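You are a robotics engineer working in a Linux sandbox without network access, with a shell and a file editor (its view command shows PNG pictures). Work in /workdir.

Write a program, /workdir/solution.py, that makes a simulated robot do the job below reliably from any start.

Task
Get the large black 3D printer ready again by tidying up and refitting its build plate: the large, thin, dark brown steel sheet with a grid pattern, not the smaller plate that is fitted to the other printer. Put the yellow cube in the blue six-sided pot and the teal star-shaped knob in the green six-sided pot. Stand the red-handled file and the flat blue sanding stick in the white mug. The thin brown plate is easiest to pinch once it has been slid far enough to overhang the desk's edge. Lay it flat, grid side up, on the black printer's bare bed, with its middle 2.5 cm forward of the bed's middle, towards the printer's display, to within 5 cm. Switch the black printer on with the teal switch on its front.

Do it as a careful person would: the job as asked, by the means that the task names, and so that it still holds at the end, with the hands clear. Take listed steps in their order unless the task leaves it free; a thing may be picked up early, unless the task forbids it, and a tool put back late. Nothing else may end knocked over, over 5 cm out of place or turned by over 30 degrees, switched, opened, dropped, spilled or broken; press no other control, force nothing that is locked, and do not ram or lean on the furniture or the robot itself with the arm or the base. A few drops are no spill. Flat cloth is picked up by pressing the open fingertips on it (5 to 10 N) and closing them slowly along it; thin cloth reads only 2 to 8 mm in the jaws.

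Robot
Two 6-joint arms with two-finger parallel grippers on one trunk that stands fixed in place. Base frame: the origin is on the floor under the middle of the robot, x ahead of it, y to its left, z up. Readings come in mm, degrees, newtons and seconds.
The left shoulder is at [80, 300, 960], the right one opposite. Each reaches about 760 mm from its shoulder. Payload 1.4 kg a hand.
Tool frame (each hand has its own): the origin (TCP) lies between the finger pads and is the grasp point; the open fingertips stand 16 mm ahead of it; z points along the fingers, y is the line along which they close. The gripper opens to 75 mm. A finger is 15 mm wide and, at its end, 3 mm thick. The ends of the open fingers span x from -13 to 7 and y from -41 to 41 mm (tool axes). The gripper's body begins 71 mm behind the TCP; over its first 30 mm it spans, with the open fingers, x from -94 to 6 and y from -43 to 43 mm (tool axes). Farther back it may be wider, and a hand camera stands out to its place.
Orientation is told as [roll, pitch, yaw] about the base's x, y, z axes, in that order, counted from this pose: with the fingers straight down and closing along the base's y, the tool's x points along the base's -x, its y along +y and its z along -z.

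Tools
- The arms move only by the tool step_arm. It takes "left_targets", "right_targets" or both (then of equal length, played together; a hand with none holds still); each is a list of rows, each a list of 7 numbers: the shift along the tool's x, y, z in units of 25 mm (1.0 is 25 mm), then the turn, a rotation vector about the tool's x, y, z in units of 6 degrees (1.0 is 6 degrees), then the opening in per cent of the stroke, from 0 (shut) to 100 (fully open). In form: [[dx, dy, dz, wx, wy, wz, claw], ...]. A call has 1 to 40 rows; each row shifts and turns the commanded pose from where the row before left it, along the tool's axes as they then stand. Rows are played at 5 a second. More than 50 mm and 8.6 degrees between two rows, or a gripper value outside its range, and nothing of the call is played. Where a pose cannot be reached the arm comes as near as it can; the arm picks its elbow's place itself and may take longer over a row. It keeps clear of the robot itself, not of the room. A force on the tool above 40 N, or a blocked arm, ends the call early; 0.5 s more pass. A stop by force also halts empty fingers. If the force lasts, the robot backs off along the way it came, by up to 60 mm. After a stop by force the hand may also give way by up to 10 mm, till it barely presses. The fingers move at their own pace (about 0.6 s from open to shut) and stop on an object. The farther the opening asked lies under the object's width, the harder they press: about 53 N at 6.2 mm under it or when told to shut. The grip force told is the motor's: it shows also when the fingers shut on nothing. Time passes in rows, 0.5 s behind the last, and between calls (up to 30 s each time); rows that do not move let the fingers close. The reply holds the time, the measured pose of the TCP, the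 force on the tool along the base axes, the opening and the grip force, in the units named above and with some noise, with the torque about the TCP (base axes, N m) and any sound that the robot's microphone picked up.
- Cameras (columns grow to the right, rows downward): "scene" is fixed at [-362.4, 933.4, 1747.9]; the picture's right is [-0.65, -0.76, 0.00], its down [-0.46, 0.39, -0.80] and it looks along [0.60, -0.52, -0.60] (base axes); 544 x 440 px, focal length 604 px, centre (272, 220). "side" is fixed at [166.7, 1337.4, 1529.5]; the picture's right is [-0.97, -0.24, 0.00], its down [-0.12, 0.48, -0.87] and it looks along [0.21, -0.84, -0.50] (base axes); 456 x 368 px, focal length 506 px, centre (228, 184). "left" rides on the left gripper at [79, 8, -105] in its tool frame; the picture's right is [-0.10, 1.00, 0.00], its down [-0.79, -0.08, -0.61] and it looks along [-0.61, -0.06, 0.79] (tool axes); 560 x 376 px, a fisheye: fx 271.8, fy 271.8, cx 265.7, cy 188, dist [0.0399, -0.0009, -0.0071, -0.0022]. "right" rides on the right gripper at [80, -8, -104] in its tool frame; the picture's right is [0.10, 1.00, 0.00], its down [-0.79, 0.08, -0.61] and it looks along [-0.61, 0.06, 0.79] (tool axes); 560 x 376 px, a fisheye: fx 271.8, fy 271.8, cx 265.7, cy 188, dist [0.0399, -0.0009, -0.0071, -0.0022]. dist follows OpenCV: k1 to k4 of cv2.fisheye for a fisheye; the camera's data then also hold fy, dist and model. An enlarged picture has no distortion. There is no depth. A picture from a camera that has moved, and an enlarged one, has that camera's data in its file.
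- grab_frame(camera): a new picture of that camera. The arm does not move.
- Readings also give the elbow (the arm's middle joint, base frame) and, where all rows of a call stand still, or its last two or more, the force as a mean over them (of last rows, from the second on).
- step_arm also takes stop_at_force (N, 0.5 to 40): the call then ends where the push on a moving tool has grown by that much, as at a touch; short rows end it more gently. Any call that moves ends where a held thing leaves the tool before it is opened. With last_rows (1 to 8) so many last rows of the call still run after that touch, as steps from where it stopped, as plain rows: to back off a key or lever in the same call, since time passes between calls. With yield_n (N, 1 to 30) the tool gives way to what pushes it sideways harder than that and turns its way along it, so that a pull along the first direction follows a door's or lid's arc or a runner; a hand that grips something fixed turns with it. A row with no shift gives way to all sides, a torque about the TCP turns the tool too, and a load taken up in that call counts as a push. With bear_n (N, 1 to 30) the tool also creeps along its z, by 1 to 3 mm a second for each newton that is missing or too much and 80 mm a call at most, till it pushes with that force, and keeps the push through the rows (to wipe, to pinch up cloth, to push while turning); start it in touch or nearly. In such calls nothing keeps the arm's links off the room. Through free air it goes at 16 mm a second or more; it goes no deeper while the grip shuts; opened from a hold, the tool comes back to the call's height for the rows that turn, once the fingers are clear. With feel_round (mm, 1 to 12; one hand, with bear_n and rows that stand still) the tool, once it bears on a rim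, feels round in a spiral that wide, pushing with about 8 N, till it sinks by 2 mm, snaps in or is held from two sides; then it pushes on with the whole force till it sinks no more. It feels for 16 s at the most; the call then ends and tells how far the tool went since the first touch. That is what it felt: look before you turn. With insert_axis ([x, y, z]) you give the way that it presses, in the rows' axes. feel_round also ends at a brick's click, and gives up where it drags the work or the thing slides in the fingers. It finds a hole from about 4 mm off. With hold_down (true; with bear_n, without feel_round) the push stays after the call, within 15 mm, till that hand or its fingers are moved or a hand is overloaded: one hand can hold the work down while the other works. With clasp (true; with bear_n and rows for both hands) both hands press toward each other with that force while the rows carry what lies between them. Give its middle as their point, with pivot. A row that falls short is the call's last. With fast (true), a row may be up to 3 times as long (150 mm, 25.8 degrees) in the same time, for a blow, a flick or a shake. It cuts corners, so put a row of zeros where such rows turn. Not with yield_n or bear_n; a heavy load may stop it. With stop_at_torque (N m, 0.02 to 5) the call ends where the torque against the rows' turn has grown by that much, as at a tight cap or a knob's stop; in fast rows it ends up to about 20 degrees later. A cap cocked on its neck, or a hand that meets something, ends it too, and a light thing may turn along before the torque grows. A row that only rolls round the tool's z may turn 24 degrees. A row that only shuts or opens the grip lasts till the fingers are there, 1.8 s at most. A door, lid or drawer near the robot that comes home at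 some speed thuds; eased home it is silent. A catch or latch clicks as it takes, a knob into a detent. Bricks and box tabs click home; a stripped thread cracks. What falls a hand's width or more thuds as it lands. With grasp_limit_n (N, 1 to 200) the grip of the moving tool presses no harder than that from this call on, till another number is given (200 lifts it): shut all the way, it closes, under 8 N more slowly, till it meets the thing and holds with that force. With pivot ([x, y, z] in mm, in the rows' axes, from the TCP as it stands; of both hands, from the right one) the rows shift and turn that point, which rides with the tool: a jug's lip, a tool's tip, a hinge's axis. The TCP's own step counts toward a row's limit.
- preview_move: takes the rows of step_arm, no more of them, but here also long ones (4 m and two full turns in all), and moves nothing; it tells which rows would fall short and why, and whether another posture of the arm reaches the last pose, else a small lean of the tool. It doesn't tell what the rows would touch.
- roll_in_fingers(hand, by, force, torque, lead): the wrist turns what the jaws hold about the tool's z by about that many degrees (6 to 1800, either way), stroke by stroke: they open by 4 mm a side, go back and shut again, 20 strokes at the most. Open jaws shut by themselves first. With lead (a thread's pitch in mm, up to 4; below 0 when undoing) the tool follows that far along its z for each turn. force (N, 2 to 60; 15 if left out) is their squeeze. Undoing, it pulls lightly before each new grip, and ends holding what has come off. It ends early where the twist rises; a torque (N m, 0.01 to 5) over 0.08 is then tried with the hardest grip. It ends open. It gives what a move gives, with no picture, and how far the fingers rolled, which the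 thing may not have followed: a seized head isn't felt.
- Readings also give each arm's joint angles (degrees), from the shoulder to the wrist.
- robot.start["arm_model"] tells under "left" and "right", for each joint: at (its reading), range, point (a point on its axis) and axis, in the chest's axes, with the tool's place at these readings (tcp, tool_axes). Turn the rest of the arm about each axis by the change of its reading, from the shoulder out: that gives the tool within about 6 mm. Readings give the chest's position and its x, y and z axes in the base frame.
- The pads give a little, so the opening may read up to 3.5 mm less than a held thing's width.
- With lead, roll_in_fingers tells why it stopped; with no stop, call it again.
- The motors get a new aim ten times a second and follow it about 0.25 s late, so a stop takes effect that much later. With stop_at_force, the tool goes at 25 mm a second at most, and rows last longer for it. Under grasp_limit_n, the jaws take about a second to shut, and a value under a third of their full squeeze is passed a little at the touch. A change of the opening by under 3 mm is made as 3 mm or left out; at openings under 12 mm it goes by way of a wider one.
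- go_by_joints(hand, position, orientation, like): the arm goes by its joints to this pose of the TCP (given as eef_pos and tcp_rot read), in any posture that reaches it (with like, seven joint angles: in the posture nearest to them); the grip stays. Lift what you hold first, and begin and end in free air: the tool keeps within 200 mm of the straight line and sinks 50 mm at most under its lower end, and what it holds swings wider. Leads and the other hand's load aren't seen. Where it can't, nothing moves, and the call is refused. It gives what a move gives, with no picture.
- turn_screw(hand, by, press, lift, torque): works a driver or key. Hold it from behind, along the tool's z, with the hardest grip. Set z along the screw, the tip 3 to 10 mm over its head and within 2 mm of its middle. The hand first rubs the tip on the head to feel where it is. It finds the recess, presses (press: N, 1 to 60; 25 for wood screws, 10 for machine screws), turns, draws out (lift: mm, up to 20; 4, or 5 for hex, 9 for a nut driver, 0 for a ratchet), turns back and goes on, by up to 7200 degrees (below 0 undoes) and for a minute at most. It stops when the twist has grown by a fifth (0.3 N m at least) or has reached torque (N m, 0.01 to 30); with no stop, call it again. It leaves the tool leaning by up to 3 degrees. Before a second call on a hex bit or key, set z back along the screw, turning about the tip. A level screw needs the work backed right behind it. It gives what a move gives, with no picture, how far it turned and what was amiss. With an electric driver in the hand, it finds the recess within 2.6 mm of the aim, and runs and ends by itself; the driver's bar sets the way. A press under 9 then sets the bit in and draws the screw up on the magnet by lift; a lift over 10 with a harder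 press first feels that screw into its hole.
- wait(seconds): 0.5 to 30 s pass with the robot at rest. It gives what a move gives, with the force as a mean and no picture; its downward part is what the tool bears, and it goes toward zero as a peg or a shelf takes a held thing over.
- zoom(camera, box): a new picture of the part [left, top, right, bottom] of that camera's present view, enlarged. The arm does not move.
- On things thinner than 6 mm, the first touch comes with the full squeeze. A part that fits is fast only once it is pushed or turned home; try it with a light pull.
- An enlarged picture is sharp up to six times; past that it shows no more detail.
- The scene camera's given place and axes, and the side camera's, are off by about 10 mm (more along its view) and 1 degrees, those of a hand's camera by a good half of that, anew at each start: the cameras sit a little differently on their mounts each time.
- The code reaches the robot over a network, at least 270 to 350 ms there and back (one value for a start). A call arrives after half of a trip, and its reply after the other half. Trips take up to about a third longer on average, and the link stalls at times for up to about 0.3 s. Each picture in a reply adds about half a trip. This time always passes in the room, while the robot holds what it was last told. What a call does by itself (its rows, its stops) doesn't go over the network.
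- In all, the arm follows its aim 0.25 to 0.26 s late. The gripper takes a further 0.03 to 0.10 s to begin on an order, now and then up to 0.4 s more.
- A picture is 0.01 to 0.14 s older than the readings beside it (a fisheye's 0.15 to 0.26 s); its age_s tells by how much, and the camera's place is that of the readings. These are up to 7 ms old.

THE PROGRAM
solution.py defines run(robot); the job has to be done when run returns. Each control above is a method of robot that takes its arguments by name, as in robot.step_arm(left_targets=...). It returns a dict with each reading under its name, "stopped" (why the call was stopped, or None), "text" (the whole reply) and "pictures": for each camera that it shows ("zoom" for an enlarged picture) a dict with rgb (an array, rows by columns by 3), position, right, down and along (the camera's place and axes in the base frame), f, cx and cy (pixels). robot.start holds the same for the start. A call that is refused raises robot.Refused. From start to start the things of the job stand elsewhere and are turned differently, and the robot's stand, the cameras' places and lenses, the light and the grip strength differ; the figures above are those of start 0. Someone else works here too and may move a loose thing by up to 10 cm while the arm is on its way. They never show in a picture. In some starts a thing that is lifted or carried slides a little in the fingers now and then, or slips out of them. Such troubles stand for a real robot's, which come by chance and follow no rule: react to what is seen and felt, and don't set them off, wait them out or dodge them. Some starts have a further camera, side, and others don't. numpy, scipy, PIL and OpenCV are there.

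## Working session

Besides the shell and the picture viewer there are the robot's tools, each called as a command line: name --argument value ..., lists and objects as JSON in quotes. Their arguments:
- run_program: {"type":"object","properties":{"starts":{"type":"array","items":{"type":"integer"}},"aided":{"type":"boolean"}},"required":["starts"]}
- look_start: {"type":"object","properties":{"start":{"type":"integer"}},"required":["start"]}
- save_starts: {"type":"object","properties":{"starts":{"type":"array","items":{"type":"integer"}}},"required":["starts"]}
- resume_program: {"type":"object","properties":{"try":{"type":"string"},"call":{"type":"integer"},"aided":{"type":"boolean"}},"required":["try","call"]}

Start 0 reads:
time: 0.0
left_eef_pos: [396.7, 299.5, 885.6]
left_tcp_rot: [0.4, 0.1, -0.6]
left_force: [0.2, 0.2, 1.1]
left_moment: [0.0, 0.0, 0.04]
left_grip_width: 75.0
left_grasp_force: 0.0
left_joint angles: [0.3, 26.7, 0.0, 93.2, 60.2, 90.4, -0.3]
left_elbow: [199.0, 299.1, 1195.9]
right_eef_pos: [397.0, -300.9, 884.5]
right_tcp_rot: [0.2, 0.0, 0.1]
right_force: [0.1, -0.3, -0.1]
right_moment: [-0.01, 0.01, 0.02]
right_grip_width: 75.0
right_grasp_force: 0.1
right_joint angles: [-0.2, 26.8, 0.0, 93.3, 59.9, 89.8, -0.3]
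right_elbow: [199.0, -300.0, 1196.0]
chest position: [-0.0, -0.0, 959.9]
chest axes: [[1.0, 0.0, 0.0], [0.0, 1.0, 0.0], [0.0, 0.0, 1.0]]
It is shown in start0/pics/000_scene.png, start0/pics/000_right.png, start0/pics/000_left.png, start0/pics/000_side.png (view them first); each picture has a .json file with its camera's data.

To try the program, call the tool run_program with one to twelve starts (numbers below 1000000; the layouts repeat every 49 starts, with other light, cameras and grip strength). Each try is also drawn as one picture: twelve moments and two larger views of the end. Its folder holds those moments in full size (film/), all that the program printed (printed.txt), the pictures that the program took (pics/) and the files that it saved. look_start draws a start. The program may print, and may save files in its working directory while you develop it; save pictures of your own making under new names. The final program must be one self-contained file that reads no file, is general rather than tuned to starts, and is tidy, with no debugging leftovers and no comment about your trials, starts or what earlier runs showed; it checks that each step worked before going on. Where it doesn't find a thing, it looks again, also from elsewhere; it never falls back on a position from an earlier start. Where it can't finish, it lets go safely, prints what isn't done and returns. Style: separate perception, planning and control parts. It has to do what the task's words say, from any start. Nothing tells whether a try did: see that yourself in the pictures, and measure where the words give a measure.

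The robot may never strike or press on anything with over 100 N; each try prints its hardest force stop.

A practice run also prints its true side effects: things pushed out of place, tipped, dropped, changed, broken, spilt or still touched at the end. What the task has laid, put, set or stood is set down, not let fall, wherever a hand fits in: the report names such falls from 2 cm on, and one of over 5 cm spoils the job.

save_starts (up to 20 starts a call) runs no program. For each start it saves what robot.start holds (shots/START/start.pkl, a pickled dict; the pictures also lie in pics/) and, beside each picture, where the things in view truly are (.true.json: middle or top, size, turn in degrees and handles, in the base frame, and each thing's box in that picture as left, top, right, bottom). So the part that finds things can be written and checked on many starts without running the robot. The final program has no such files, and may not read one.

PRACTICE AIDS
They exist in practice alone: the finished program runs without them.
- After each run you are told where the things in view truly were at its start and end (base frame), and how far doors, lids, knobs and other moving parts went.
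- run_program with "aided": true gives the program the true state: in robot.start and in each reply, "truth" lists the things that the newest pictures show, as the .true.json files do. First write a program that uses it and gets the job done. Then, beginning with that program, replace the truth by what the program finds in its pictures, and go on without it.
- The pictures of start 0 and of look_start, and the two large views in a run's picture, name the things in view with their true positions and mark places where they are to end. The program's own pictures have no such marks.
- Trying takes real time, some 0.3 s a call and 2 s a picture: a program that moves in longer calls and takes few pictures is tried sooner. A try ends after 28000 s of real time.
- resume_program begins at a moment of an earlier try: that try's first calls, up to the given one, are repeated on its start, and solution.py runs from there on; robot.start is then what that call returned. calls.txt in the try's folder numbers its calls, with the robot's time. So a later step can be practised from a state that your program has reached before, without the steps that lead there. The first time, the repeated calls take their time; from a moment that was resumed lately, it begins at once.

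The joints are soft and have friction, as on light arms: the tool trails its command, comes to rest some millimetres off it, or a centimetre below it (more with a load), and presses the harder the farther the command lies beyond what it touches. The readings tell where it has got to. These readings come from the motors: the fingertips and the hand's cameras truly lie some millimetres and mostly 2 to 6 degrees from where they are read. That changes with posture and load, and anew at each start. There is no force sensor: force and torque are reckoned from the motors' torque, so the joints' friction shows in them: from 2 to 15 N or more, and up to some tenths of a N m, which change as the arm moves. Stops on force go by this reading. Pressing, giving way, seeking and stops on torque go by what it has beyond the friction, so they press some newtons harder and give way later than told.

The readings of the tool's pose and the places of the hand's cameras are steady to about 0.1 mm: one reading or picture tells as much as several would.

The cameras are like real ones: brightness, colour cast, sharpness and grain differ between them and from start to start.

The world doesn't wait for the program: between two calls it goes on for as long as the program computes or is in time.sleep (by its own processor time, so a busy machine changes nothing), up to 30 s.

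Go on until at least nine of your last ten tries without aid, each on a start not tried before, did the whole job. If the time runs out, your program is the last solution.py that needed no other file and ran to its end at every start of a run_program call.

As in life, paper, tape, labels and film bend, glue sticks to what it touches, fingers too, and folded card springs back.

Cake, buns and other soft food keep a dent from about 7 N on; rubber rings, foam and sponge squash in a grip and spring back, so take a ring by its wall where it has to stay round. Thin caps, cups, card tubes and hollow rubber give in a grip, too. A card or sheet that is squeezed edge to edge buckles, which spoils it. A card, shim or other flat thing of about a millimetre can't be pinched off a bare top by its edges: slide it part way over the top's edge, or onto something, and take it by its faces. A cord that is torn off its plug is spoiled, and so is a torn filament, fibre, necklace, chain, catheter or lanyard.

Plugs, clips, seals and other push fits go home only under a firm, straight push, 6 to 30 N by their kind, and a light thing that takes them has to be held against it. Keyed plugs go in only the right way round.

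```bash
cd /workdir; ls -laR . | head -50; cat start0/pics/*.json; nproc; free -g; python3 --version; pip list 2>/dev/null
```

```text
.:
total 16
drwxr-xr-x  4 agent agent 4096 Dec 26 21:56 .
drwxr-xr-x 22 root  root  4096 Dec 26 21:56 ..
drwxr-xr-x  2 agent agent 4096 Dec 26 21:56 pics
drwxr-xr-x  3 agent agent 4096 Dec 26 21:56 start0

./pics:
total 8
drwxr-xr-x 2 agent agent 4096 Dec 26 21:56 .
drwxr-xr-x 4 agent agent 4096 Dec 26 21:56 ..

./start0:
total 12
drwxr-xr-x 3 agent agent 4096 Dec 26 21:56 .
drwxr-xr-x 4 agent agent 4096 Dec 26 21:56 ..
drwxr-xr-x 2 agent agent 4096 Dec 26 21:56 pics

./start0/pics:
total 1212
drwxr-xr-x 2 agent agent   4096 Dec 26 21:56 .
drwxr-xr-x 3 agent agent   4096 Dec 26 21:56 ..
-rw-r--r-- 1 agent agent    271 Jan  1  1970 000_left.json
-rw-r--r-- 1 agent agent 297112 Jan  1  1970 000_left.png
-rw-r--r-- 1 agent agent    274 Jan  1  1970 000_right.json
-rw-r--r-- 1 agent agent 301646 Jan  1  1970 000_right.png
-rw-r--r-- 1 agent agent    197 Jan  1  1970 000_scene.json
-rw-r--r-- 1 agent agent 334239 Jan  1  1970 000_scene.png
-rw-r--r-- 1 agent agent    198 Jan  1  1970 000_side.json
-rw-r--r-- 1 agent agent 276549 Jan  1  1970 000_side.png
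{"position": [318.2, 307.1, 989.9], "right": [0.107, 0.9943, 0.0073], "down": [0.7869, -0.0892, 0.6106], "along": [0.6078, -0.0597, -0.7919], "f": 271.8, "cx": 265.7, "cy": 188.0, "fy": 271.8, "dist": [0.0399, -0.0009, -0.0071, -0.0022], "model": "fisheye", "age_s": 0.2}{"position": [316.9, -309.5, 989.8], "right": [-0.0992, 0.9951, 0.0039], "down": [0.7863, 0.0759, 0.6132], "along": [0.6098, 0.0639, -0.7899], "f": 271.8, "cx": 265.7, "cy": 188.0, "fy": 271.8, "dist": [0.0399, -0.0009, -0.0071, -0.0022], "model": "fisheye", "age_s": 0.199}{"position": [-362.4, 933.4, 1747.9], "right": [-0.6529, -0.7575, 0.0], "down": [-0.4558, 0.3929, -0.7987], "along": [0.605, -0.5215, -0.6017], "f": 604.4, "cx": 272.0, "cy": 220.0, "age_s": 0.028}{"position": [166.7, 1337.4, 1529.5], "right": [-0.9714, -0.2376, 0.0], "down": [-0.1186, 0.4848, -0.8665], "along": [0.2059, -0.8417, -0.4991], "f": 505.5, "cx": 228.0, "cy": 184.0, "age_s": 0.042}2
               total        used        free      shared  buff/cache   available
Mem:               3           0           3           0           0           3
Swap:              0           0           0
Python 3.13.15
```

View /workdir/start0/pics/000_scene.png

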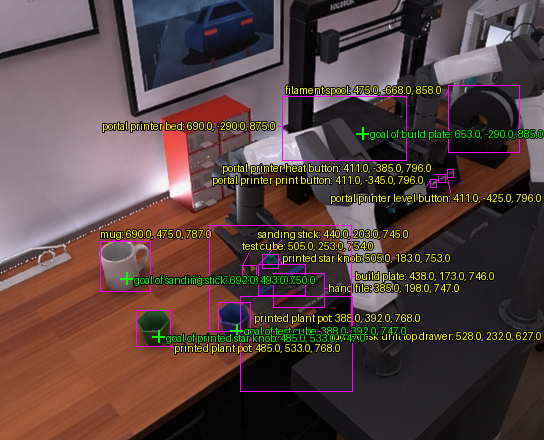

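View /workdir/start0/pics/000_side.png

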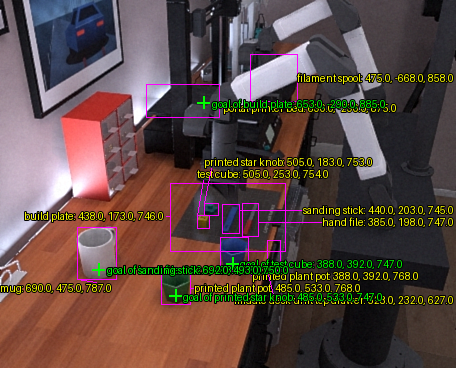

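View /workdir/start0/pics/000_left.png

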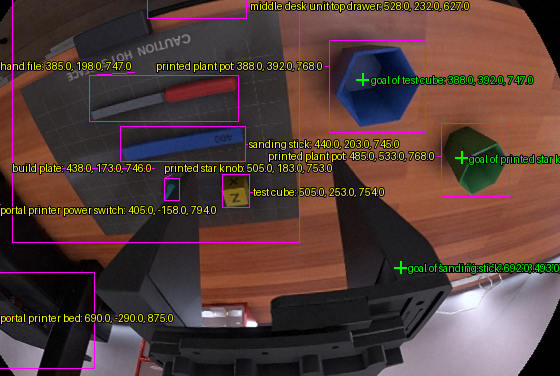

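View /workdir/start0/pics/000_right.png

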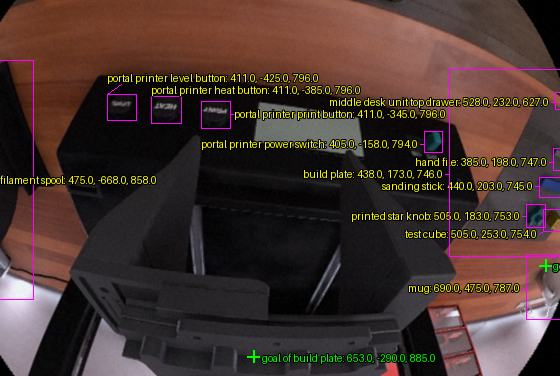

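save_starts --starts '[0,1,2,3,4,5,6,7,8,9,10,11,12,13,14,15,16,17,18,19]'

```text
shots/0: start.pkl, pics/000_scene.true.json, pics/000_right.true.json, pics/000_left.true.json, pics/000_side.true.json
shots/1: start.pkl, pics/000_scene.true.json, pics/000_right.true.json, pics/000_left.true.json, pics/000_side.true.json
shots/2: start.pkl, pics/000_scene.true.json, pics/000_right.true.json, pics/000_left.true.json, pics/000_side.true.json
shots/3: start.pkl, pics/000_scene.true.json, pics/000_right.true.json, pics/000_left.true.json, pics/000_side.true.json
shots/4: start.pkl, pics/000_scene.true.json, pics/000_right.true.json, pics/000_left.true.json, pics/000_side.true.json
shots/5: start.pkl, pics/000_scene.true.json, pics/000_right.true.json, pics/000_left.true.json, pics/000_side.true.json
shots/6: start.pkl, pics/000_scene.true.json, pics/000_right.true.json, pics/000_left.true.json, pics/000_side.true.json
shots/7: start.pkl, pics/000_scene.true.json, pics/000_right.true.json, pics/000_left.true.json, pics/000_side.true.json
shots/8: start.pkl, pics/000_scene.true.json, pics/000_right.true.json, pics/000_left.true.json, pics/000_side.true.json
shots/9: start.pkl, pics/000_scene.true.json, pics/000_right.true.json, pics/000_left.true.json, pics/000_side.true.json
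shots/10: start.pkl, pics/000_scene.true.json, pics/000_right.true.json, pics/000_left.true.json, pics/000_side.true.json
shots/11: start.pkl, pics/000_scene.true.json, pics/000_right.true.json, pics/000_left.true.json, pics/000_side.true.json
shots/12: start.pkl, pics/000_scene.true.json, pics/000_right.true.json, pics/000_left.true.json, pics/000_side.true.json
shots/13: start.pkl, pics/000_scene.true.json, pics/000_right.true.json, pics/000_left.true.json, pics/000_side.true.json
shots/14: start.pkl, pics/000_scene.true.json, pics/000_right.true.json, pics/000_left.true.json, pics/000_side.true.json
shots/15: start.pkl, pics/000_scene.true.json, pics/000_right.true.json, pics/000_left.true.json, pics/000_side.true.json
shots/16: start.pkl, pics/000_scene.true.json, pics/000_right.true.json, pics/000_left.true.json, pics/000_side.true.json
shots/17: start.pkl, pics/000_scene.true.json, pics/000_right.true.json, pics/000_left.true.json, pics/000_side.true.json
shots/18: start.pkl, pics/000_scene.true.json, pics/000_right.true.json, pics/000_left.true.json, pics/000_side.true.json
shots/19: start.pkl, pics/000_scene.true.json, pics/000_right.true.json, pics/000_left.true.json, pics/000_side.true.json
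```

```bash
cd /workdir; python3 -c "
import numpy, scipy, cv2, PIL; print(numpy.__version__, scipy.__version__, cv2.__version__, PIL.__version__)
"; python3 -c "import matplotlib; print(matplotlib.__version__)"; python3 -c "import sklearn"; python3 -c "import torch"; which gcc g++
```

```text
2.3.5 1.16.1 4.12.0 12.3.0Traceback (most recent call last):
  File "<string>", line 1, in <module>
    import matplotlib; print(matplotlib.__version__)
    ^^^^^^^^^^^^^^^^^
ModuleNotFoundError: No module named 'matplotlib'
Traceback (most recent call last):
  File "<string>", line 1, in <module>
    import sklearn
ModuleNotFoundError: No module named 'sklearn'
Traceback (most recent call last):
  File "<string>", line 1, in <module>
    import torch
ModuleNotFoundError: No module named 'torch'
which: no gcc in (/usr/local/sbin:/usr/local/bin:/usr/sbin:/usr/bin:/sbin:/bin)
which: no g++ in (/usr/local/sbin:/usr/local/bin:/usr/sbin:/usr/bin:/sbin:/bin)
```

save_starts --starts '[20,21,22,23,24,25,26,27,28,29,30,31,32,33,34,35,36,37,38,39]'

```text
shots/20: start.pkl, pics/000_scene.true.json, pics/000_right.true.json, pics/000_left.true.json, pics/000_side.true.json
shots/21: start.pkl, pics/000_scene.true.json, pics/000_right.true.json, pics/000_left.true.json, pics/000_side.true.json
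shots/22: start.pkl, pics/000_scene.true.json, pics/000_right.true.json, pics/000_left.true.json, pics/000_side.true.json
shots/23: start.pkl, pics/000_scene.true.json, pics/000_right.true.json, pics/000_left.true.json, pics/000_side.true.json
shots/24: start.pkl, pics/000_scene.true.json, pics/000_right.true.json, pics/000_left.true.json, pics/000_side.true.json
shots/25: start.pkl, pics/000_scene.true.json, pics/000_right.true.json, pics/000_left.true.json, pics/000_side.true.json
shots/26: start.pkl, pics/000_scene.true.json, pics/000_right.true.json, pics/000_left.true.json, pics/000_side.true.json
shots/27: start.pkl, pics/000_scene.true.json, pics/000_right.true.json, pics/000_left.true.json, pics/000_side.true.json
shots/28: start.pkl, pics/000_scene.true.json, pics/000_right.true.json, pics/000_left.true.json, pics/000_side.true.json
shots/29: start.pkl, pics/000_scene.true.json, pics/000_right.true.json, pics/000_left.true.json, pics/000_side.true.json
shots/30: start.pkl, pics/000_scene.true.json, pics/000_right.true.json, pics/000_left.true.json, pics/000_side.true.json
shots/31: start.pkl, pics/000_scene.true.json, pics/000_right.true.json, pics/000_left.true.json, pics/000_side.true.json
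shots/32: start.pkl, pics/000_scene.true.json, pics/000_right.true.json, pics/000_left.true.json, pics/000_side.true.json
shots/33: start.pkl, pics/000_scene.true.json, pics/000_right.true.json, pics/000_left.true.json, pics/000_side.true.json
shots/34: start.pkl, pics/000_scene.true.json, pics/000_right.true.json, pics/000_left.true.json, pics/000_side.true.json
shots/35: start.pkl, pics/000_scene.true.json, pics/000_right.true.json, pics/000_left.true.json, pics/000_side.true.json
shots/36: start.pkl, pics/000_scene.true.json, pics/000_right.true.json, pics/000_left.true.json, pics/000_side.true.json
shots/37: start.pkl, pics/000_scene.true.json, pics/000_right.true.json, pics/000_left.true.json, pics/000_side.true.json
shots/38: start.pkl, pics/000_scene.true.json, pics/000_right.true.json, pics/000_left.true.json, pics/000_side.true.json
shots/39: start.pkl, pics/000_scene.true.json, pics/000_right.true.json, pics/000_left.true.json, pics/000_side.true.json
```

```bash
cd /workdir; ls shots/0 shots/0/pics; python3 -c "
import pickle, json
s=pickle.load(open('shots/0/start.pkl','rb'))
for k,v in s.items():
    if k=='pictures':
        for c,p in v.items():
            print(c,{a:(b.shape if a=='rgb' else b) for a,b in p.items()})
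    else: print(k,repr(v))
for c in ['scene','side','left','right']:
    print(c)
    t=json.load(open(f'shots/0/pics/000_{c}.true.json'))
    print(json.dumps(t))
"
```

```text
shots/0:
pics
start.pkl

shots/0/pics:
000_left.json
000_left.png
000_left.true.json
000_right.json
000_right.png
000_right.true.json
000_scene.json
000_scene.png
000_scene.true.json
000_side.json
000_side.png
000_side.true.json
stopped None
text 'time: 0.0\nleft_eef_pos: [396.7, 299.5, 885.6]\nleft_tcp_rot: [0.4, 0.1, -0.6]\nleft_force: [0.2, 0.2, 1.1]\nleft_moment: [0.0, 0.0, 0.04]\nleft_grip_width: 75.0\nleft_grasp_force: 0.0\nleft_joint angles: [0.3, 26.7, 0.0, 93.2, 60.2, 90.4, -0.3]\nleft_elbow: [199.0, 299.1, 1195.9]\nright_eef_pos: [397.0, -300.9, 884.5]\nright_tcp_rot: [0.2, 0.0, 0.1]\nright_force: [0.1, -0.3, -0.1]\nright_moment: [-0.01, 0.01, 0.02]\nright_grip_width: 75.0\nright_grasp_force: 0.1\nright_joint angles: [-0.2, 26.8, 0.0, 93.3, 59.9, 89.8, -0.3]\nright_elbow: [199.0, -300.0, 1196.0]\nchest position: [-0.0, -0.0, 959.9]\nchest axes: [[1.0, 0.0, 0.0], [0.0, 1.0, 0.0], [0.0, 0.0, 1.0]]'
time 0.0
left_eef_pos [396.7, 299.5, 885.6]
left_tcp_rot [0.4, 0.1, -0.6]
left_force [0.2, 0.2, 1.1]
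left_moment [0.0, 0.0, 0.04]
left_grip_width 75.0
left_grasp_force 0.0
left_joint angles [0.3, 26.7, 0.0, 93.2, 60.2, 90.4, -0.3]
left_elbow [199.0, 299.1, 1195.9]
right_eef_pos [397.0, -300.9, 884.5]
right_tcp_rot [0.2, 0.0, 0.1]
right_force [0.1, -0.3, -0.1]
right_moment [-0.01, 0.01, 0.02]
right_grip_width 75.0
right_grasp_force 0.1
right_joint angles [-0.2, 26.8, 0.0, 93.3, 59.9, 89.8, -0.3]
right_elbow [199.0, -300.0, 1196.0]
chest position [-0.0, -0.0, 959.9]
chest axes [[1.0, 0.0, 0.0], [0.0, 1.0, 0.0], [0.0, 0.0, 1.0]]
scene {'position': array([-362.4,  933.4, 1747.9]), 'right': array([-0.6529, -0.7575,  0.    ]), 'down': array([-0.4558,  0.3929, -0.7987]), 'along': array([ 0.605 , -0.5215, -0.6017]), 'f': 604.4, 'cx': 272.0, 'cy': 220.0, 'age_s': 0.028, 'rgb': (440, 544, 3)}
right {'position': array([ 316.9, -309.5,  989.8]), 'right': array([-0.0992,  0.9951,  0.0039]), 'down': array([0.7863, 0.0759, 0.6132]), 'along': array([ 0.6098,  0.0639, -0.7899]), 'f': 271.8, 'cx': 265.7, 'cy': 188.0, 'fy': 271.8, 'dist': array([ 0.0399, -0.0009, -0.0071, -0.0022]), 'model': 'fisheye', 'age_s': 0.199, 'rgb': (376, 560, 3)}
left {'position': array([318.2, 307.1, 989.9]), 'right': array([0.107 , 0.9943, 0.0073]), 'down': array([ 0.7869, -0.0892,  0.6106]), 'along': array([ 0.6078, -0.0597, -0.7919]), 'f': 271.8, 'cx': 265.7, 'cy': 188.0, 'fy': 271.8, 'dist': array([ 0.0399, -0.0009, -0.0071, -0.0022]), 'model': 'fisheye', 'age_s': 0.2, 'rgb': (376, 560, 3)}
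side {'position': array([ 166.7, 1337.4, 1529.5]), 'right': array([-0.9714, -0.2376,  0.    ]), 'down': array([-0.1186,  0.4848, -0.8665]), 'along': array([ 0.2059, -0.8417, -0.4991]), 'f': 505.5, 'cx': 228.0, 'cy': 184.0, 'age_s': 0.042, 'rgb': (368, 456, 3)}
arm_model {'left': {'at': [0.33, 26.7, 0.0, 93.2, 60.18, 90.43, -0.26], 'range': [[-148.0, 173.0], [-88.0, 118.0], [0.0, 0.0], [2.0, 175.0], [-88.0, 88.0], [2.0, 178.0], [-118.0, 118.0]], 'point': [[60.0, 300.0, -40.9], [80.0, 299.9, 0.0], [80.0, 299.9, 0.0], [198.6, 299.2, 235.9], [440.9, 297.8, 165.7], [480.3, 297.6, 91.7], [440.8, 298.1, 56.4]], 'axis': [[0.0, 0.0, -1.0], [0.0058, 1.0, 0.0], [0.0, 0.0, 0.0], [0.0058, 1.0, 0.0], [0.0058, 1.0, 0.0], [1.0, -0.0058, -0.0014], [0.0013, -0.0076, 1.0]], 'slides': [False, False, False, False, False, False, False], 'tcp': [396.6, 299.5, -74.5], 'tool_axes': [[-0.9999, 0.0103, 0.0014], [0.0103, 0.9999, 0.0076], [-0.0013, 0.0076, -1.0]]}, 'right': {'at': [-0.2, 26.78, 0.0, 93.33, 59.87, 89.76, -0.28], 'range': [[-148.0, 173.0], [-88.0, 118.0], [0.0, 0.0], [2.0, 175.0], [-88.0, 88.0], [2.0, 178.0], [-118.0, 118.0]], 'point': [[60.0, -300.0, -40.9], [80.0, -300.0, 0.0], [80.0, -300.0, 0.0], [199.0, -300.5, 235.7], [441.0, -301.3, 164.7], [480.5, -301.5, 90.7], [441.0, -301.2, 55.4]], 'axis': [[0.0, 0.0, 1.0], [0.0035, 1.0, 0.0], [0.0, 0.0, 0.0], [0.0035, 1.0, 0.0], [0.0035, 1.0, 0.0], [-1.0, 0.0035, -0.0004], [0.0004, 0.0041, -1.0]], 'slides': [False, False, False, False, False, False, False], 'tcp': [397.1, -300.7, -75.6], 'tool_axes': [[-1.0, -0.0014, -0.0004], [-0.0014, 1.0, 0.0041], [0.0004, 0.0041, -1.0]]}}
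scene
{"time_s": 0.0, "things": [{"name": "test cube", "centre": [505.0, 253.0, 754.0], "size": [25.0, 25.0, 25.0], "yaw": -90.0, "tilt": 0, "foot_top_z": [741.0, 766.0], "box": [242, 265, 256, 280]}, {"name": "printed plant pot", "centre": [388.0, 392.0, 768.0], "size": [72.0, 62.0, 56.0], "yaw": -175.0, "tilt": 0, "foot_top_z": [740.0, 796.0], "box": [218, 302, 250, 340]}, {"name": "printed star knob", "centre": [505.0, 183.0, 753.0], "size": [40.0, 38.0, 24.0], "yaw": -90.0, "tilt": 0, "foot_top_z": [741.0, 765.0], "box": [262, 254, 278, 268]}, {"name": "printed plant pot", "centre": [485.0, 533.0, 768.0], "size": [72.0, 62.0, 56.0], "yaw": -100.0, "tilt": 0, "foot_top_z": [740.0, 796.0], "box": [136, 310, 170, 346]}, {"name": "hand file", "centre": [385.0, 198.0, 747.0], "size": [160.0, 14.0, 12.0], "yaw": -90.0, "tilt": 0, "foot_top_z": [741.0, 753.0], "box": [273, 273, 324, 307]}, {"name": "mug", "centre": [690.0, 475.0, 787.0], "size": [116.0, 78.0, 95.0], "yaw": -96.0, "tilt": 0, "foot_top_z": [740.0, 835.0], "handles": [[685.0, 422.0, 795.0]], "box": [100, 241, 150, 291]}, {"name": "sanding stick", "centre": [440.0, 203.0, 745.0], "size": [140.0, 18.0, 7.0], "yaw": -90.0, "tilt": 0, "foot_top_z": [741.0, 748.0], "box": [258, 264, 305, 295]}, {"name": "build plate", "centre": [438.0, 173.0, 746.0], "size": [300.0, 275.0, 12.0], "yaw": -90.0, "tilt": 0, "foot_top_z": [740.0, 752.0], "box": [209, 225, 351, 331]}, {"name": "portal printer bed compartment", "top": [678.0, -290.0, 885.0], "size": [310.0, 274.0], "yaw": -90.0}, {"name": "portal printer power switch", "centre": [405.0, -158.0, 794.0], "handles": [[403.0, -158.0, 795.0]], "moves": "slides", "axis": [0.0, -1.0, 0.0], "now": 0.0, "shut_open": [0.0, 14.0]}, {"name": "portal printer print button", "centre":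 [411.0, -345.0, 796.0], "handles": [[408.0, -345.0, 798.0]], "moves": "slides", "axis": [0.9, 0.0, -0.43], "now": -0.0, "shut_open": [0.0, 3.0], "box": [430, 179, 436, 187]}, {"name": "portal printer heat button", "centre": [411.0, -385.0, 796.0], "handles": [[408.0, -385.0, 798.0]], "moves": "slides", "axis": [0.9, 0.0, -0.43], "now": -0.0, "shut_open": [0.0, 3.0], "box": [438, 174, 445, 182]}, {"name": "portal printer level button", "centre": [411.0, -425.0, 796.0], "handles": [[408.0, -425.0, 798.0]], "moves": "slides", "axis": [0.9, 0.0, -0.43], "now": -0.0, "shut_open": [0.0, 3.0], "box": [447, 169, 453, 177]}, {"name": "portal printer bed", "centre": [690.0, -290.0, 875.0], "handles": [[565.0, -290.0, 881.0]], "moves": "slides", "axis": [-1.0, 0.0, 0.0], "now": -70.0, "shut_open": [-70.0, 90.0], "box": [282, 96, 406, 160]}, {"name": "middle desk unit top drawer", "centre": [528.0, 232.0, 627.0], "handles": [[306.0, 232.0, 663.0]], "moves": "slides", "axis": [-1.0, 0.0, 0.0], "now": 0.0, "shut_open": [0.0, 400.0], "box": [240, 296, 352, 391]}, {"name": "filament spool", "centre": [475.0, -668.0, 858.0], "size": [200.0, 200.0, 62.0], "yaw": -172.0, "tilt": 90, "foot_top_z": [758.0, 958.0], "box": [448, 85, 519, 152]}]}
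side
{"time_s": 0.0, "things": [{"name": "test cube", "centre": [505.0, 253.0, 754.0], "size": [25.0, 25.0, 25.0], "yaw": -90.0, "tilt": 0, "foot_top_z": [741.0, 766.0], "box": [197, 215, 209, 228]}, {"name": "printed plant pot", "centre": [388.0, 392.0, 768.0], "size": [72.0, 62.0, 56.0], "yaw": -175.0, "tilt": 0, "foot_top_z": [740.0, 796.0], "box": [220, 237, 248, 271]}, {"name": "printed star knob", "centre": [505.0, 183.0, 753.0], "size": [40.0, 38.0, 24.0], "yaw": -90.0, "tilt": 0, "foot_top_z": [741.0, 765.0], "box": [204, 203, 218, 215]}, {"name": "printed plant pot", "centre": [485.0, 533.0, 768.0], "size": [72.0, 62.0, 56.0], "yaw": -100.0, "tilt": 0, "foot_top_z": [740.0, 796.0], "box": [161, 267, 190, 304]}, {"name": "hand file", "centre": [385.0, 198.0, 747.0], "size": [160.0, 14.0, 12.0], "yaw": -90.0, "tilt": 0, "foot_top_z": [741.0, 753.0], "box": [242, 203, 258, 236]}, {"name": "mug", "centre": [690.0, 475.0, 787.0], "size": [116.0, 78.0, 95.0], "yaw": -96.0, "tilt": 0, "foot_top_z": [740.0, 835.0], "handles": [[685.0, 422.0, 795.0]], "box": [77, 227, 116, 279]}, {"name": "sanding stick", "centre": [440.0, 203.0, 745.0], "size": [140.0, 18.0, 7.0], "yaw": -90.0, "tilt": 0, "foot_top_z": [741.0, 748.0], "box": [222, 204, 239, 233]}, {"name": "build plate", "centre": [438.0, 173.0, 746.0], "size": [300.0, 275.0, 12.0], "yaw": -90.0, "tilt": 0, "foot_top_z": [740.0, 752.0], "box": [170, 183, 285, 251]}, {"name": "portal printer bed compartment", "top": [678.0, -290.0, 885.0], "size": [310.0, 274.0], "yaw": -90.0}, {"name": "portal printer power switch", "centre": [405.0, -158.0, 794.0], "handles": [[403.0, -158.0, 795.0]], "moves": "slides", "axis": [0.0, -1.0, 0.0], "now": 0.0, "shut_open": [0.0, 14.0]}, {"name": "portal printer print button", "centre": [411.0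, -345.0, 796.0], "handles": [[408.0, -345.0, 798.0]], "moves": "slides", "axis": [0.9, 0.0, -0.43], "now": -0.0, "shut_open": [0.0, 3.0]}, {"name": "portal printer heat button", "centre": [411.0, -385.0, 796.0], "handles": [[408.0, -385.0, 798.0]], "moves": "slides", "axis": [0.9, 0.0, -0.43], "now": -0.0, "shut_open": [0.0, 3.0]}, {"name": "portal printer level button", "centre": [411.0, -425.0, 796.0], "handles": [[408.0, -425.0, 798.0]], "moves": "slides", "axis": [0.9, 0.0, -0.43], "now": -0.0, "shut_open": [0.0, 3.0]}, {"name": "portal printer bed", "centre": [690.0, -290.0, 875.0], "handles": [[565.0, -290.0, 881.0]], "moves": "slides", "axis": [-1.0, 0.0, 0.0], "now": -70.0, "shut_open": [-70.0, 90.0], "box": [146, 84, 219, 117]}, {"name": "middle desk unit top drawer", "centre": [528.0, 232.0, 627.0], "handles": [[306.0, 232.0, 663.0]], "moves": "slides", "axis": [-1.0, 0.0, 0.0], "now": 0.0, "shut_open": [0.0, 400.0], "box": [267, 240, 280, 270]}, {"name": "filament spool", "centre": [475.0, -668.0, 858.0], "size": [200.0, 200.0, 62.0], "yaw": -172.0, "tilt": 90, "foot_top_z": [758.0, 958.0], "box": [250, 54, 297, 101]}]}
left
{"time_s": 0.0, "things": [{"name": "test cube", "centre": [505.0, 253.0, 754.0], "size": [25.0, 25.0, 25.0], "yaw": -90.0, "tilt": 0, "foot_top_z": [741.0, 766.0], "box": [222, 174, 249, 207]}, {"name": "printed plant pot", "centre": [388.0, 392.0, 768.0], "size": [72.0, 62.0, 56.0], "yaw": -175.0, "tilt": 0, "foot_top_z": [740.0, 796.0], "box": [329, 40, 425, 132]}, {"name": "printed star knob", "centre": [505.0, 183.0, 753.0], "size": [40.0, 38.0, 24.0], "yaw": -90.0, "tilt": 0, "foot_top_z": [741.0, 765.0], "box": [164, 178, 179, 200]}, {"name": "printed plant pot", "centre": [485.0, 533.0, 768.0], "size": [72.0, 62.0, 56.0], "yaw": -100.0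, "tilt": 0, "foot_top_z": [740.0, 796.0], "box": [441, 123, 509, 196]}, {"name": "hand file", "centre": [385.0, 198.0, 747.0], "size": [160.0, 14.0, 12.0], "yaw": -90.0, "tilt": 0, "foot_top_z": [741.0, 753.0], "box": [89, 75, 238, 121]}, {"name": "mug", "centre": [690.0, 475.0, 787.0], "size": [116.0, 78.0, 95.0], "yaw": -96.0, "tilt": 0, "foot_top_z": [740.0, 835.0], "handles": [[685.0, 422.0, 795.0]]}, {"name": "sanding stick", "centre": [440.0, 203.0, 745.0], "size": [140.0, 18.0, 7.0], "yaw": -90.0, "tilt": 0, "foot_top_z": [741.0, 748.0], "box": [120, 126, 245, 161]}, {"name": "build plate", "centre": [438.0, 173.0, 746.0], "size": [300.0, 275.0, 12.0], "yaw": -90.0, "tilt": 0, "foot_top_z": [740.0, 752.0], "box": [12, -1, 299, 242]}, {"name": "portal printer bed compartment", "top": [678.0, -290.0, 885.0], "size": [310.0, 274.0], "yaw": -90.0}, {"name": "portal printer power switch", "centre": [405.0, -158.0, 794.0], "handles": [[403.0, -158.0, 795.0]], "moves": "slides", "axis": [0.0, -1.0, 0.0], "now": 0.0, "shut_open": [0.0, 14.0], "box": [-40, 183, -30, 194]}, {"name": "portal printer print button", "centre": [411.0, -345.0, 796.0], "handles": [[408.0, -345.0, 798.0]], "moves": "slides", "axis": [0.9, 0.0, -0.43], "now": -0.0, "shut_open": [0.0, 3.0]}, {"name": "portal printer heat button", "centre": [411.0, -385.0, 796.0], "handles": [[408.0, -385.0, 798.0]], "moves": "slides", "axis": [0.9, 0.0, -0.43], "now": -0.0, "shut_open": [0.0, 3.0]}, {"name": "portal printer level button", "centre": [411.0, -425.0, 796.0], "handles": [[408.0, -425.0, 798.0]], "moves": "slides", "axis": [0.9, 0.0, -0.43], "now": -0.0, "shut_open": [0.0, 3.0]}, {"name": "portal printer bed", "centre": [690.0, -290.0, 875.0], "handles": [[565.0, -290.0, 881.0]], "moves": "slides", "axis":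 [-1.0, 0.0, 0.0], "now": -70.0, "shut_open": [-70.0, 90.0], "box": [-44, 272, 94, 368]}, {"name": "middle desk unit top drawer", "centre": [528.0, 232.0, 627.0], "handles": [[306.0, 232.0, 663.0]], "moves": "slides", "axis": [-1.0, 0.0, 0.0], "now": 0.0, "shut_open": [0.0, 400.0], "box": [147, -10, 246, 18]}, {"name": "filament spool", "centre": [475.0, -668.0, 858.0], "size": [200.0, 200.0, 62.0], "yaw": -172.0, "tilt": 90, "foot_top_z": [758.0, 958.0]}]}
right
{"time_s": 0.0, "things": [{"name": "test cube", "centre": [505.0, 253.0, 754.0], "size": [25.0, 25.0, 25.0], "yaw": -90.0, "tilt": 0, "foot_top_z": [741.0, 766.0], "box": [543, 209, 563, 231]}, {"name": "printed plant pot", "centre": [388.0, 392.0, 768.0], "size": [72.0, 62.0, 56.0], "yaw": -175.0, "tilt": 0, "foot_top_z": [740.0, 796.0]}, {"name": "printed star knob", "centre": [505.0, 183.0, 753.0], "size": [40.0, 38.0, 24.0], "yaw": -90.0, "tilt": 0, "foot_top_z": [741.0, 765.0], "box": [526, 204, 545, 227]}, {"name": "printed plant pot", "centre": [485.0, 533.0, 768.0], "size": [72.0, 62.0, 56.0], "yaw": -100.0, "tilt": 0, "foot_top_z": [740.0, 796.0]}, {"name": "hand file", "centre": [385.0, 198.0, 747.0], "size": [160.0, 14.0, 12.0], "yaw": -90.0, "tilt": 0, "foot_top_z": [741.0, 753.0], "box": [553, 148, 583, 170]}, {"name": "mug", "centre": [690.0, 475.0, 787.0], "size": [116.0, 78.0, 95.0], "yaw": -96.0, "tilt": 0, "foot_top_z": [740.0, 835.0], "handles": [[685.0, 422.0, 795.0]], "box": [526, 254, 576, 319]}, {"name": "sanding stick", "centre": [440.0, 203.0, 745.0], "size": [140.0, 18.0, 7.0], "yaw": -90.0, "tilt": 0, "foot_top_z": [741.0, 748.0], "box": [539, 177, 574, 197]}, {"name": "build plate", "centre": [438.0, 173.0, 746.0], "size": [300.0, 275.0, 12.0], "yaw": -90.0, "tilt": 0, "foot_top_z":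 [740.0, 752.0], "box": [449, 69, 581, 256]}, {"name": "portal printer bed compartment", "top": [678.0, -290.0, 885.0], "size": [310.0, 274.0], "yaw": -90.0}, {"name": "portal printer power switch", "centre": [405.0, -158.0, 794.0], "handles": [[403.0, -158.0, 795.0]], "moves": "slides", "axis": [0.0, -1.0, 0.0], "now": 0.0, "shut_open": [0.0, 14.0], "box": [424, 131, 442, 152]}, {"name": "portal printer print button", "centre": [411.0, -345.0, 796.0], "handles": [[408.0, -345.0, 798.0]], "moves": "slides", "axis": [0.9, 0.0, -0.43], "now": -0.0, "shut_open": [0.0, 3.0], "box": [201, 101, 230, 128]}, {"name": "portal printer heat button", "centre": [411.0, -385.0, 796.0], "handles": [[408.0, -385.0, 798.0]], "moves": "slides", "axis": [0.9, 0.0, -0.43], "now": -0.0, "shut_open": [0.0, 3.0], "box": [151, 96, 181, 123]}, {"name": "portal printer level button", "centre": [411.0, -425.0, 796.0], "handles": [[408.0, -425.0, 798.0]], "moves": "slides", "axis": [0.9, 0.0, -0.43], "now": -0.0, "shut_open": [0.0, 3.0], "box": [107, 94, 136, 120]}, {"name": "portal printer bed", "centre": [690.0, -290.0, 875.0], "handles": [[565.0, -290.0, 881.0]], "moves": "slides", "axis": [-1.0, 0.0, 0.0], "now": -70.0, "shut_open": [-70.0, 90.0]}, {"name": "middle desk unit top drawer", "centre": [528.0, 232.0, 627.0], "handles": [[306.0, 232.0, 663.0]], "moves": "slides", "axis": [-1.0, 0.0, 0.0], "now": 0.0, "shut_open": [0.0, 400.0], "box": [555, 92, 576, 109]}, {"name": "filament spool", "centre": [475.0, -668.0, 858.0], "size": [200.0, 200.0, 62.0], "yaw": -172.0, "tilt": 90, "foot_top_z": [758.0, 958.0], "box": [-44, 60, 33, 299]}]}
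```

save_starts --starts '[40,41,42,43,44,45,46,47,48,49,50,51,52,53,54,55,56,57,58,59]'

```text
shots/40: start.pkl, pics/000_scene.true.json, pics/000_right.true.json, pics/000_left.true.json, pics/000_side.true.json
shots/41: start.pkl, pics/000_scene.true.json, pics/000_right.true.json, pics/000_left.true.json, pics/000_side.true.json
shots/42: start.pkl, pics/000_scene.true.json, pics/000_right.true.json, pics/000_left.true.json, pics/000_side.true.json
shots/43: start.pkl, pics/000_scene.true.json, pics/000_right.true.json, pics/000_left.true.json, pics/000_side.true.json
shots/44: start.pkl, pics/000_scene.true.json, pics/000_right.true.json, pics/000_left.true.json, pics/000_side.true.json
shots/45: start.pkl, pics/000_scene.true.json, pics/000_right.true.json, pics/000_left.true.json, pics/000_side.true.json
shots/46: start.pkl, pics/000_scene.true.json, pics/000_right.true.json, pics/000_left.true.json, pics/000_side.true.json
shots/47: start.pkl, pics/000_scene.true.json, pics/000_right.true.json, pics/000_left.true.json, pics/000_side.true.json
shots/48: start.pkl, pics/000_scene.true.json, pics/000_right.true.json, pics/000_left.true.json, pics/000_side.true.json
shots/49: start.pkl, pics/000_scene.true.json, pics/000_right.true.json, pics/000_left.true.json, pics/000_side.true.json
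shots/50: start.pkl, pics/000_scene.true.json, pics/000_right.true.json, pics/000_left.true.json, pics/000_side.true.json
shots/51: start.pkl, pics/000_scene.true.json, pics/000_right.true.json, pics/000_left.true.json, pics/000_side.true.json
shots/52: start.pkl, pics/000_scene.true.json, pics/000_right.true.json, pics/000_left.true.json, pics/000_side.true.json
shots/53: start.pkl, pics/000_scene.true.json, pics/000_right.true.json, pics/000_left.true.json, pics/000_side.true.json
shots/54: start.pkl, pics/000_scene.true.json, pics/000_right.true.json, pics/000_left.true.json, pics/000_side.true.json
shots/55: start.pkl, pics/000_scene.true.json, pics/000_right.true.json, pics/000_left.true.json, pics/000_side.true.json
shots/56: start.pkl, pics/000_scene.true.json, pics/000_right.true.json, pics/000_left.true.json, pics/000_side.true.json
shots/57: start.pkl, pics/000_scene.true.json, pics/000_right.true.json, pics/000_left.true.json, pics/000_side.true.json
shots/58: start.pkl, pics/000_scene.true.json, pics/000_right.true.json, pics/000_left.true.json, pics/000_side.true.json
shots/59: start.pkl, pics/000_scene.true.json, pics/000_right.true.json, pics/000_left.true.json, pics/000_side.true.json
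```

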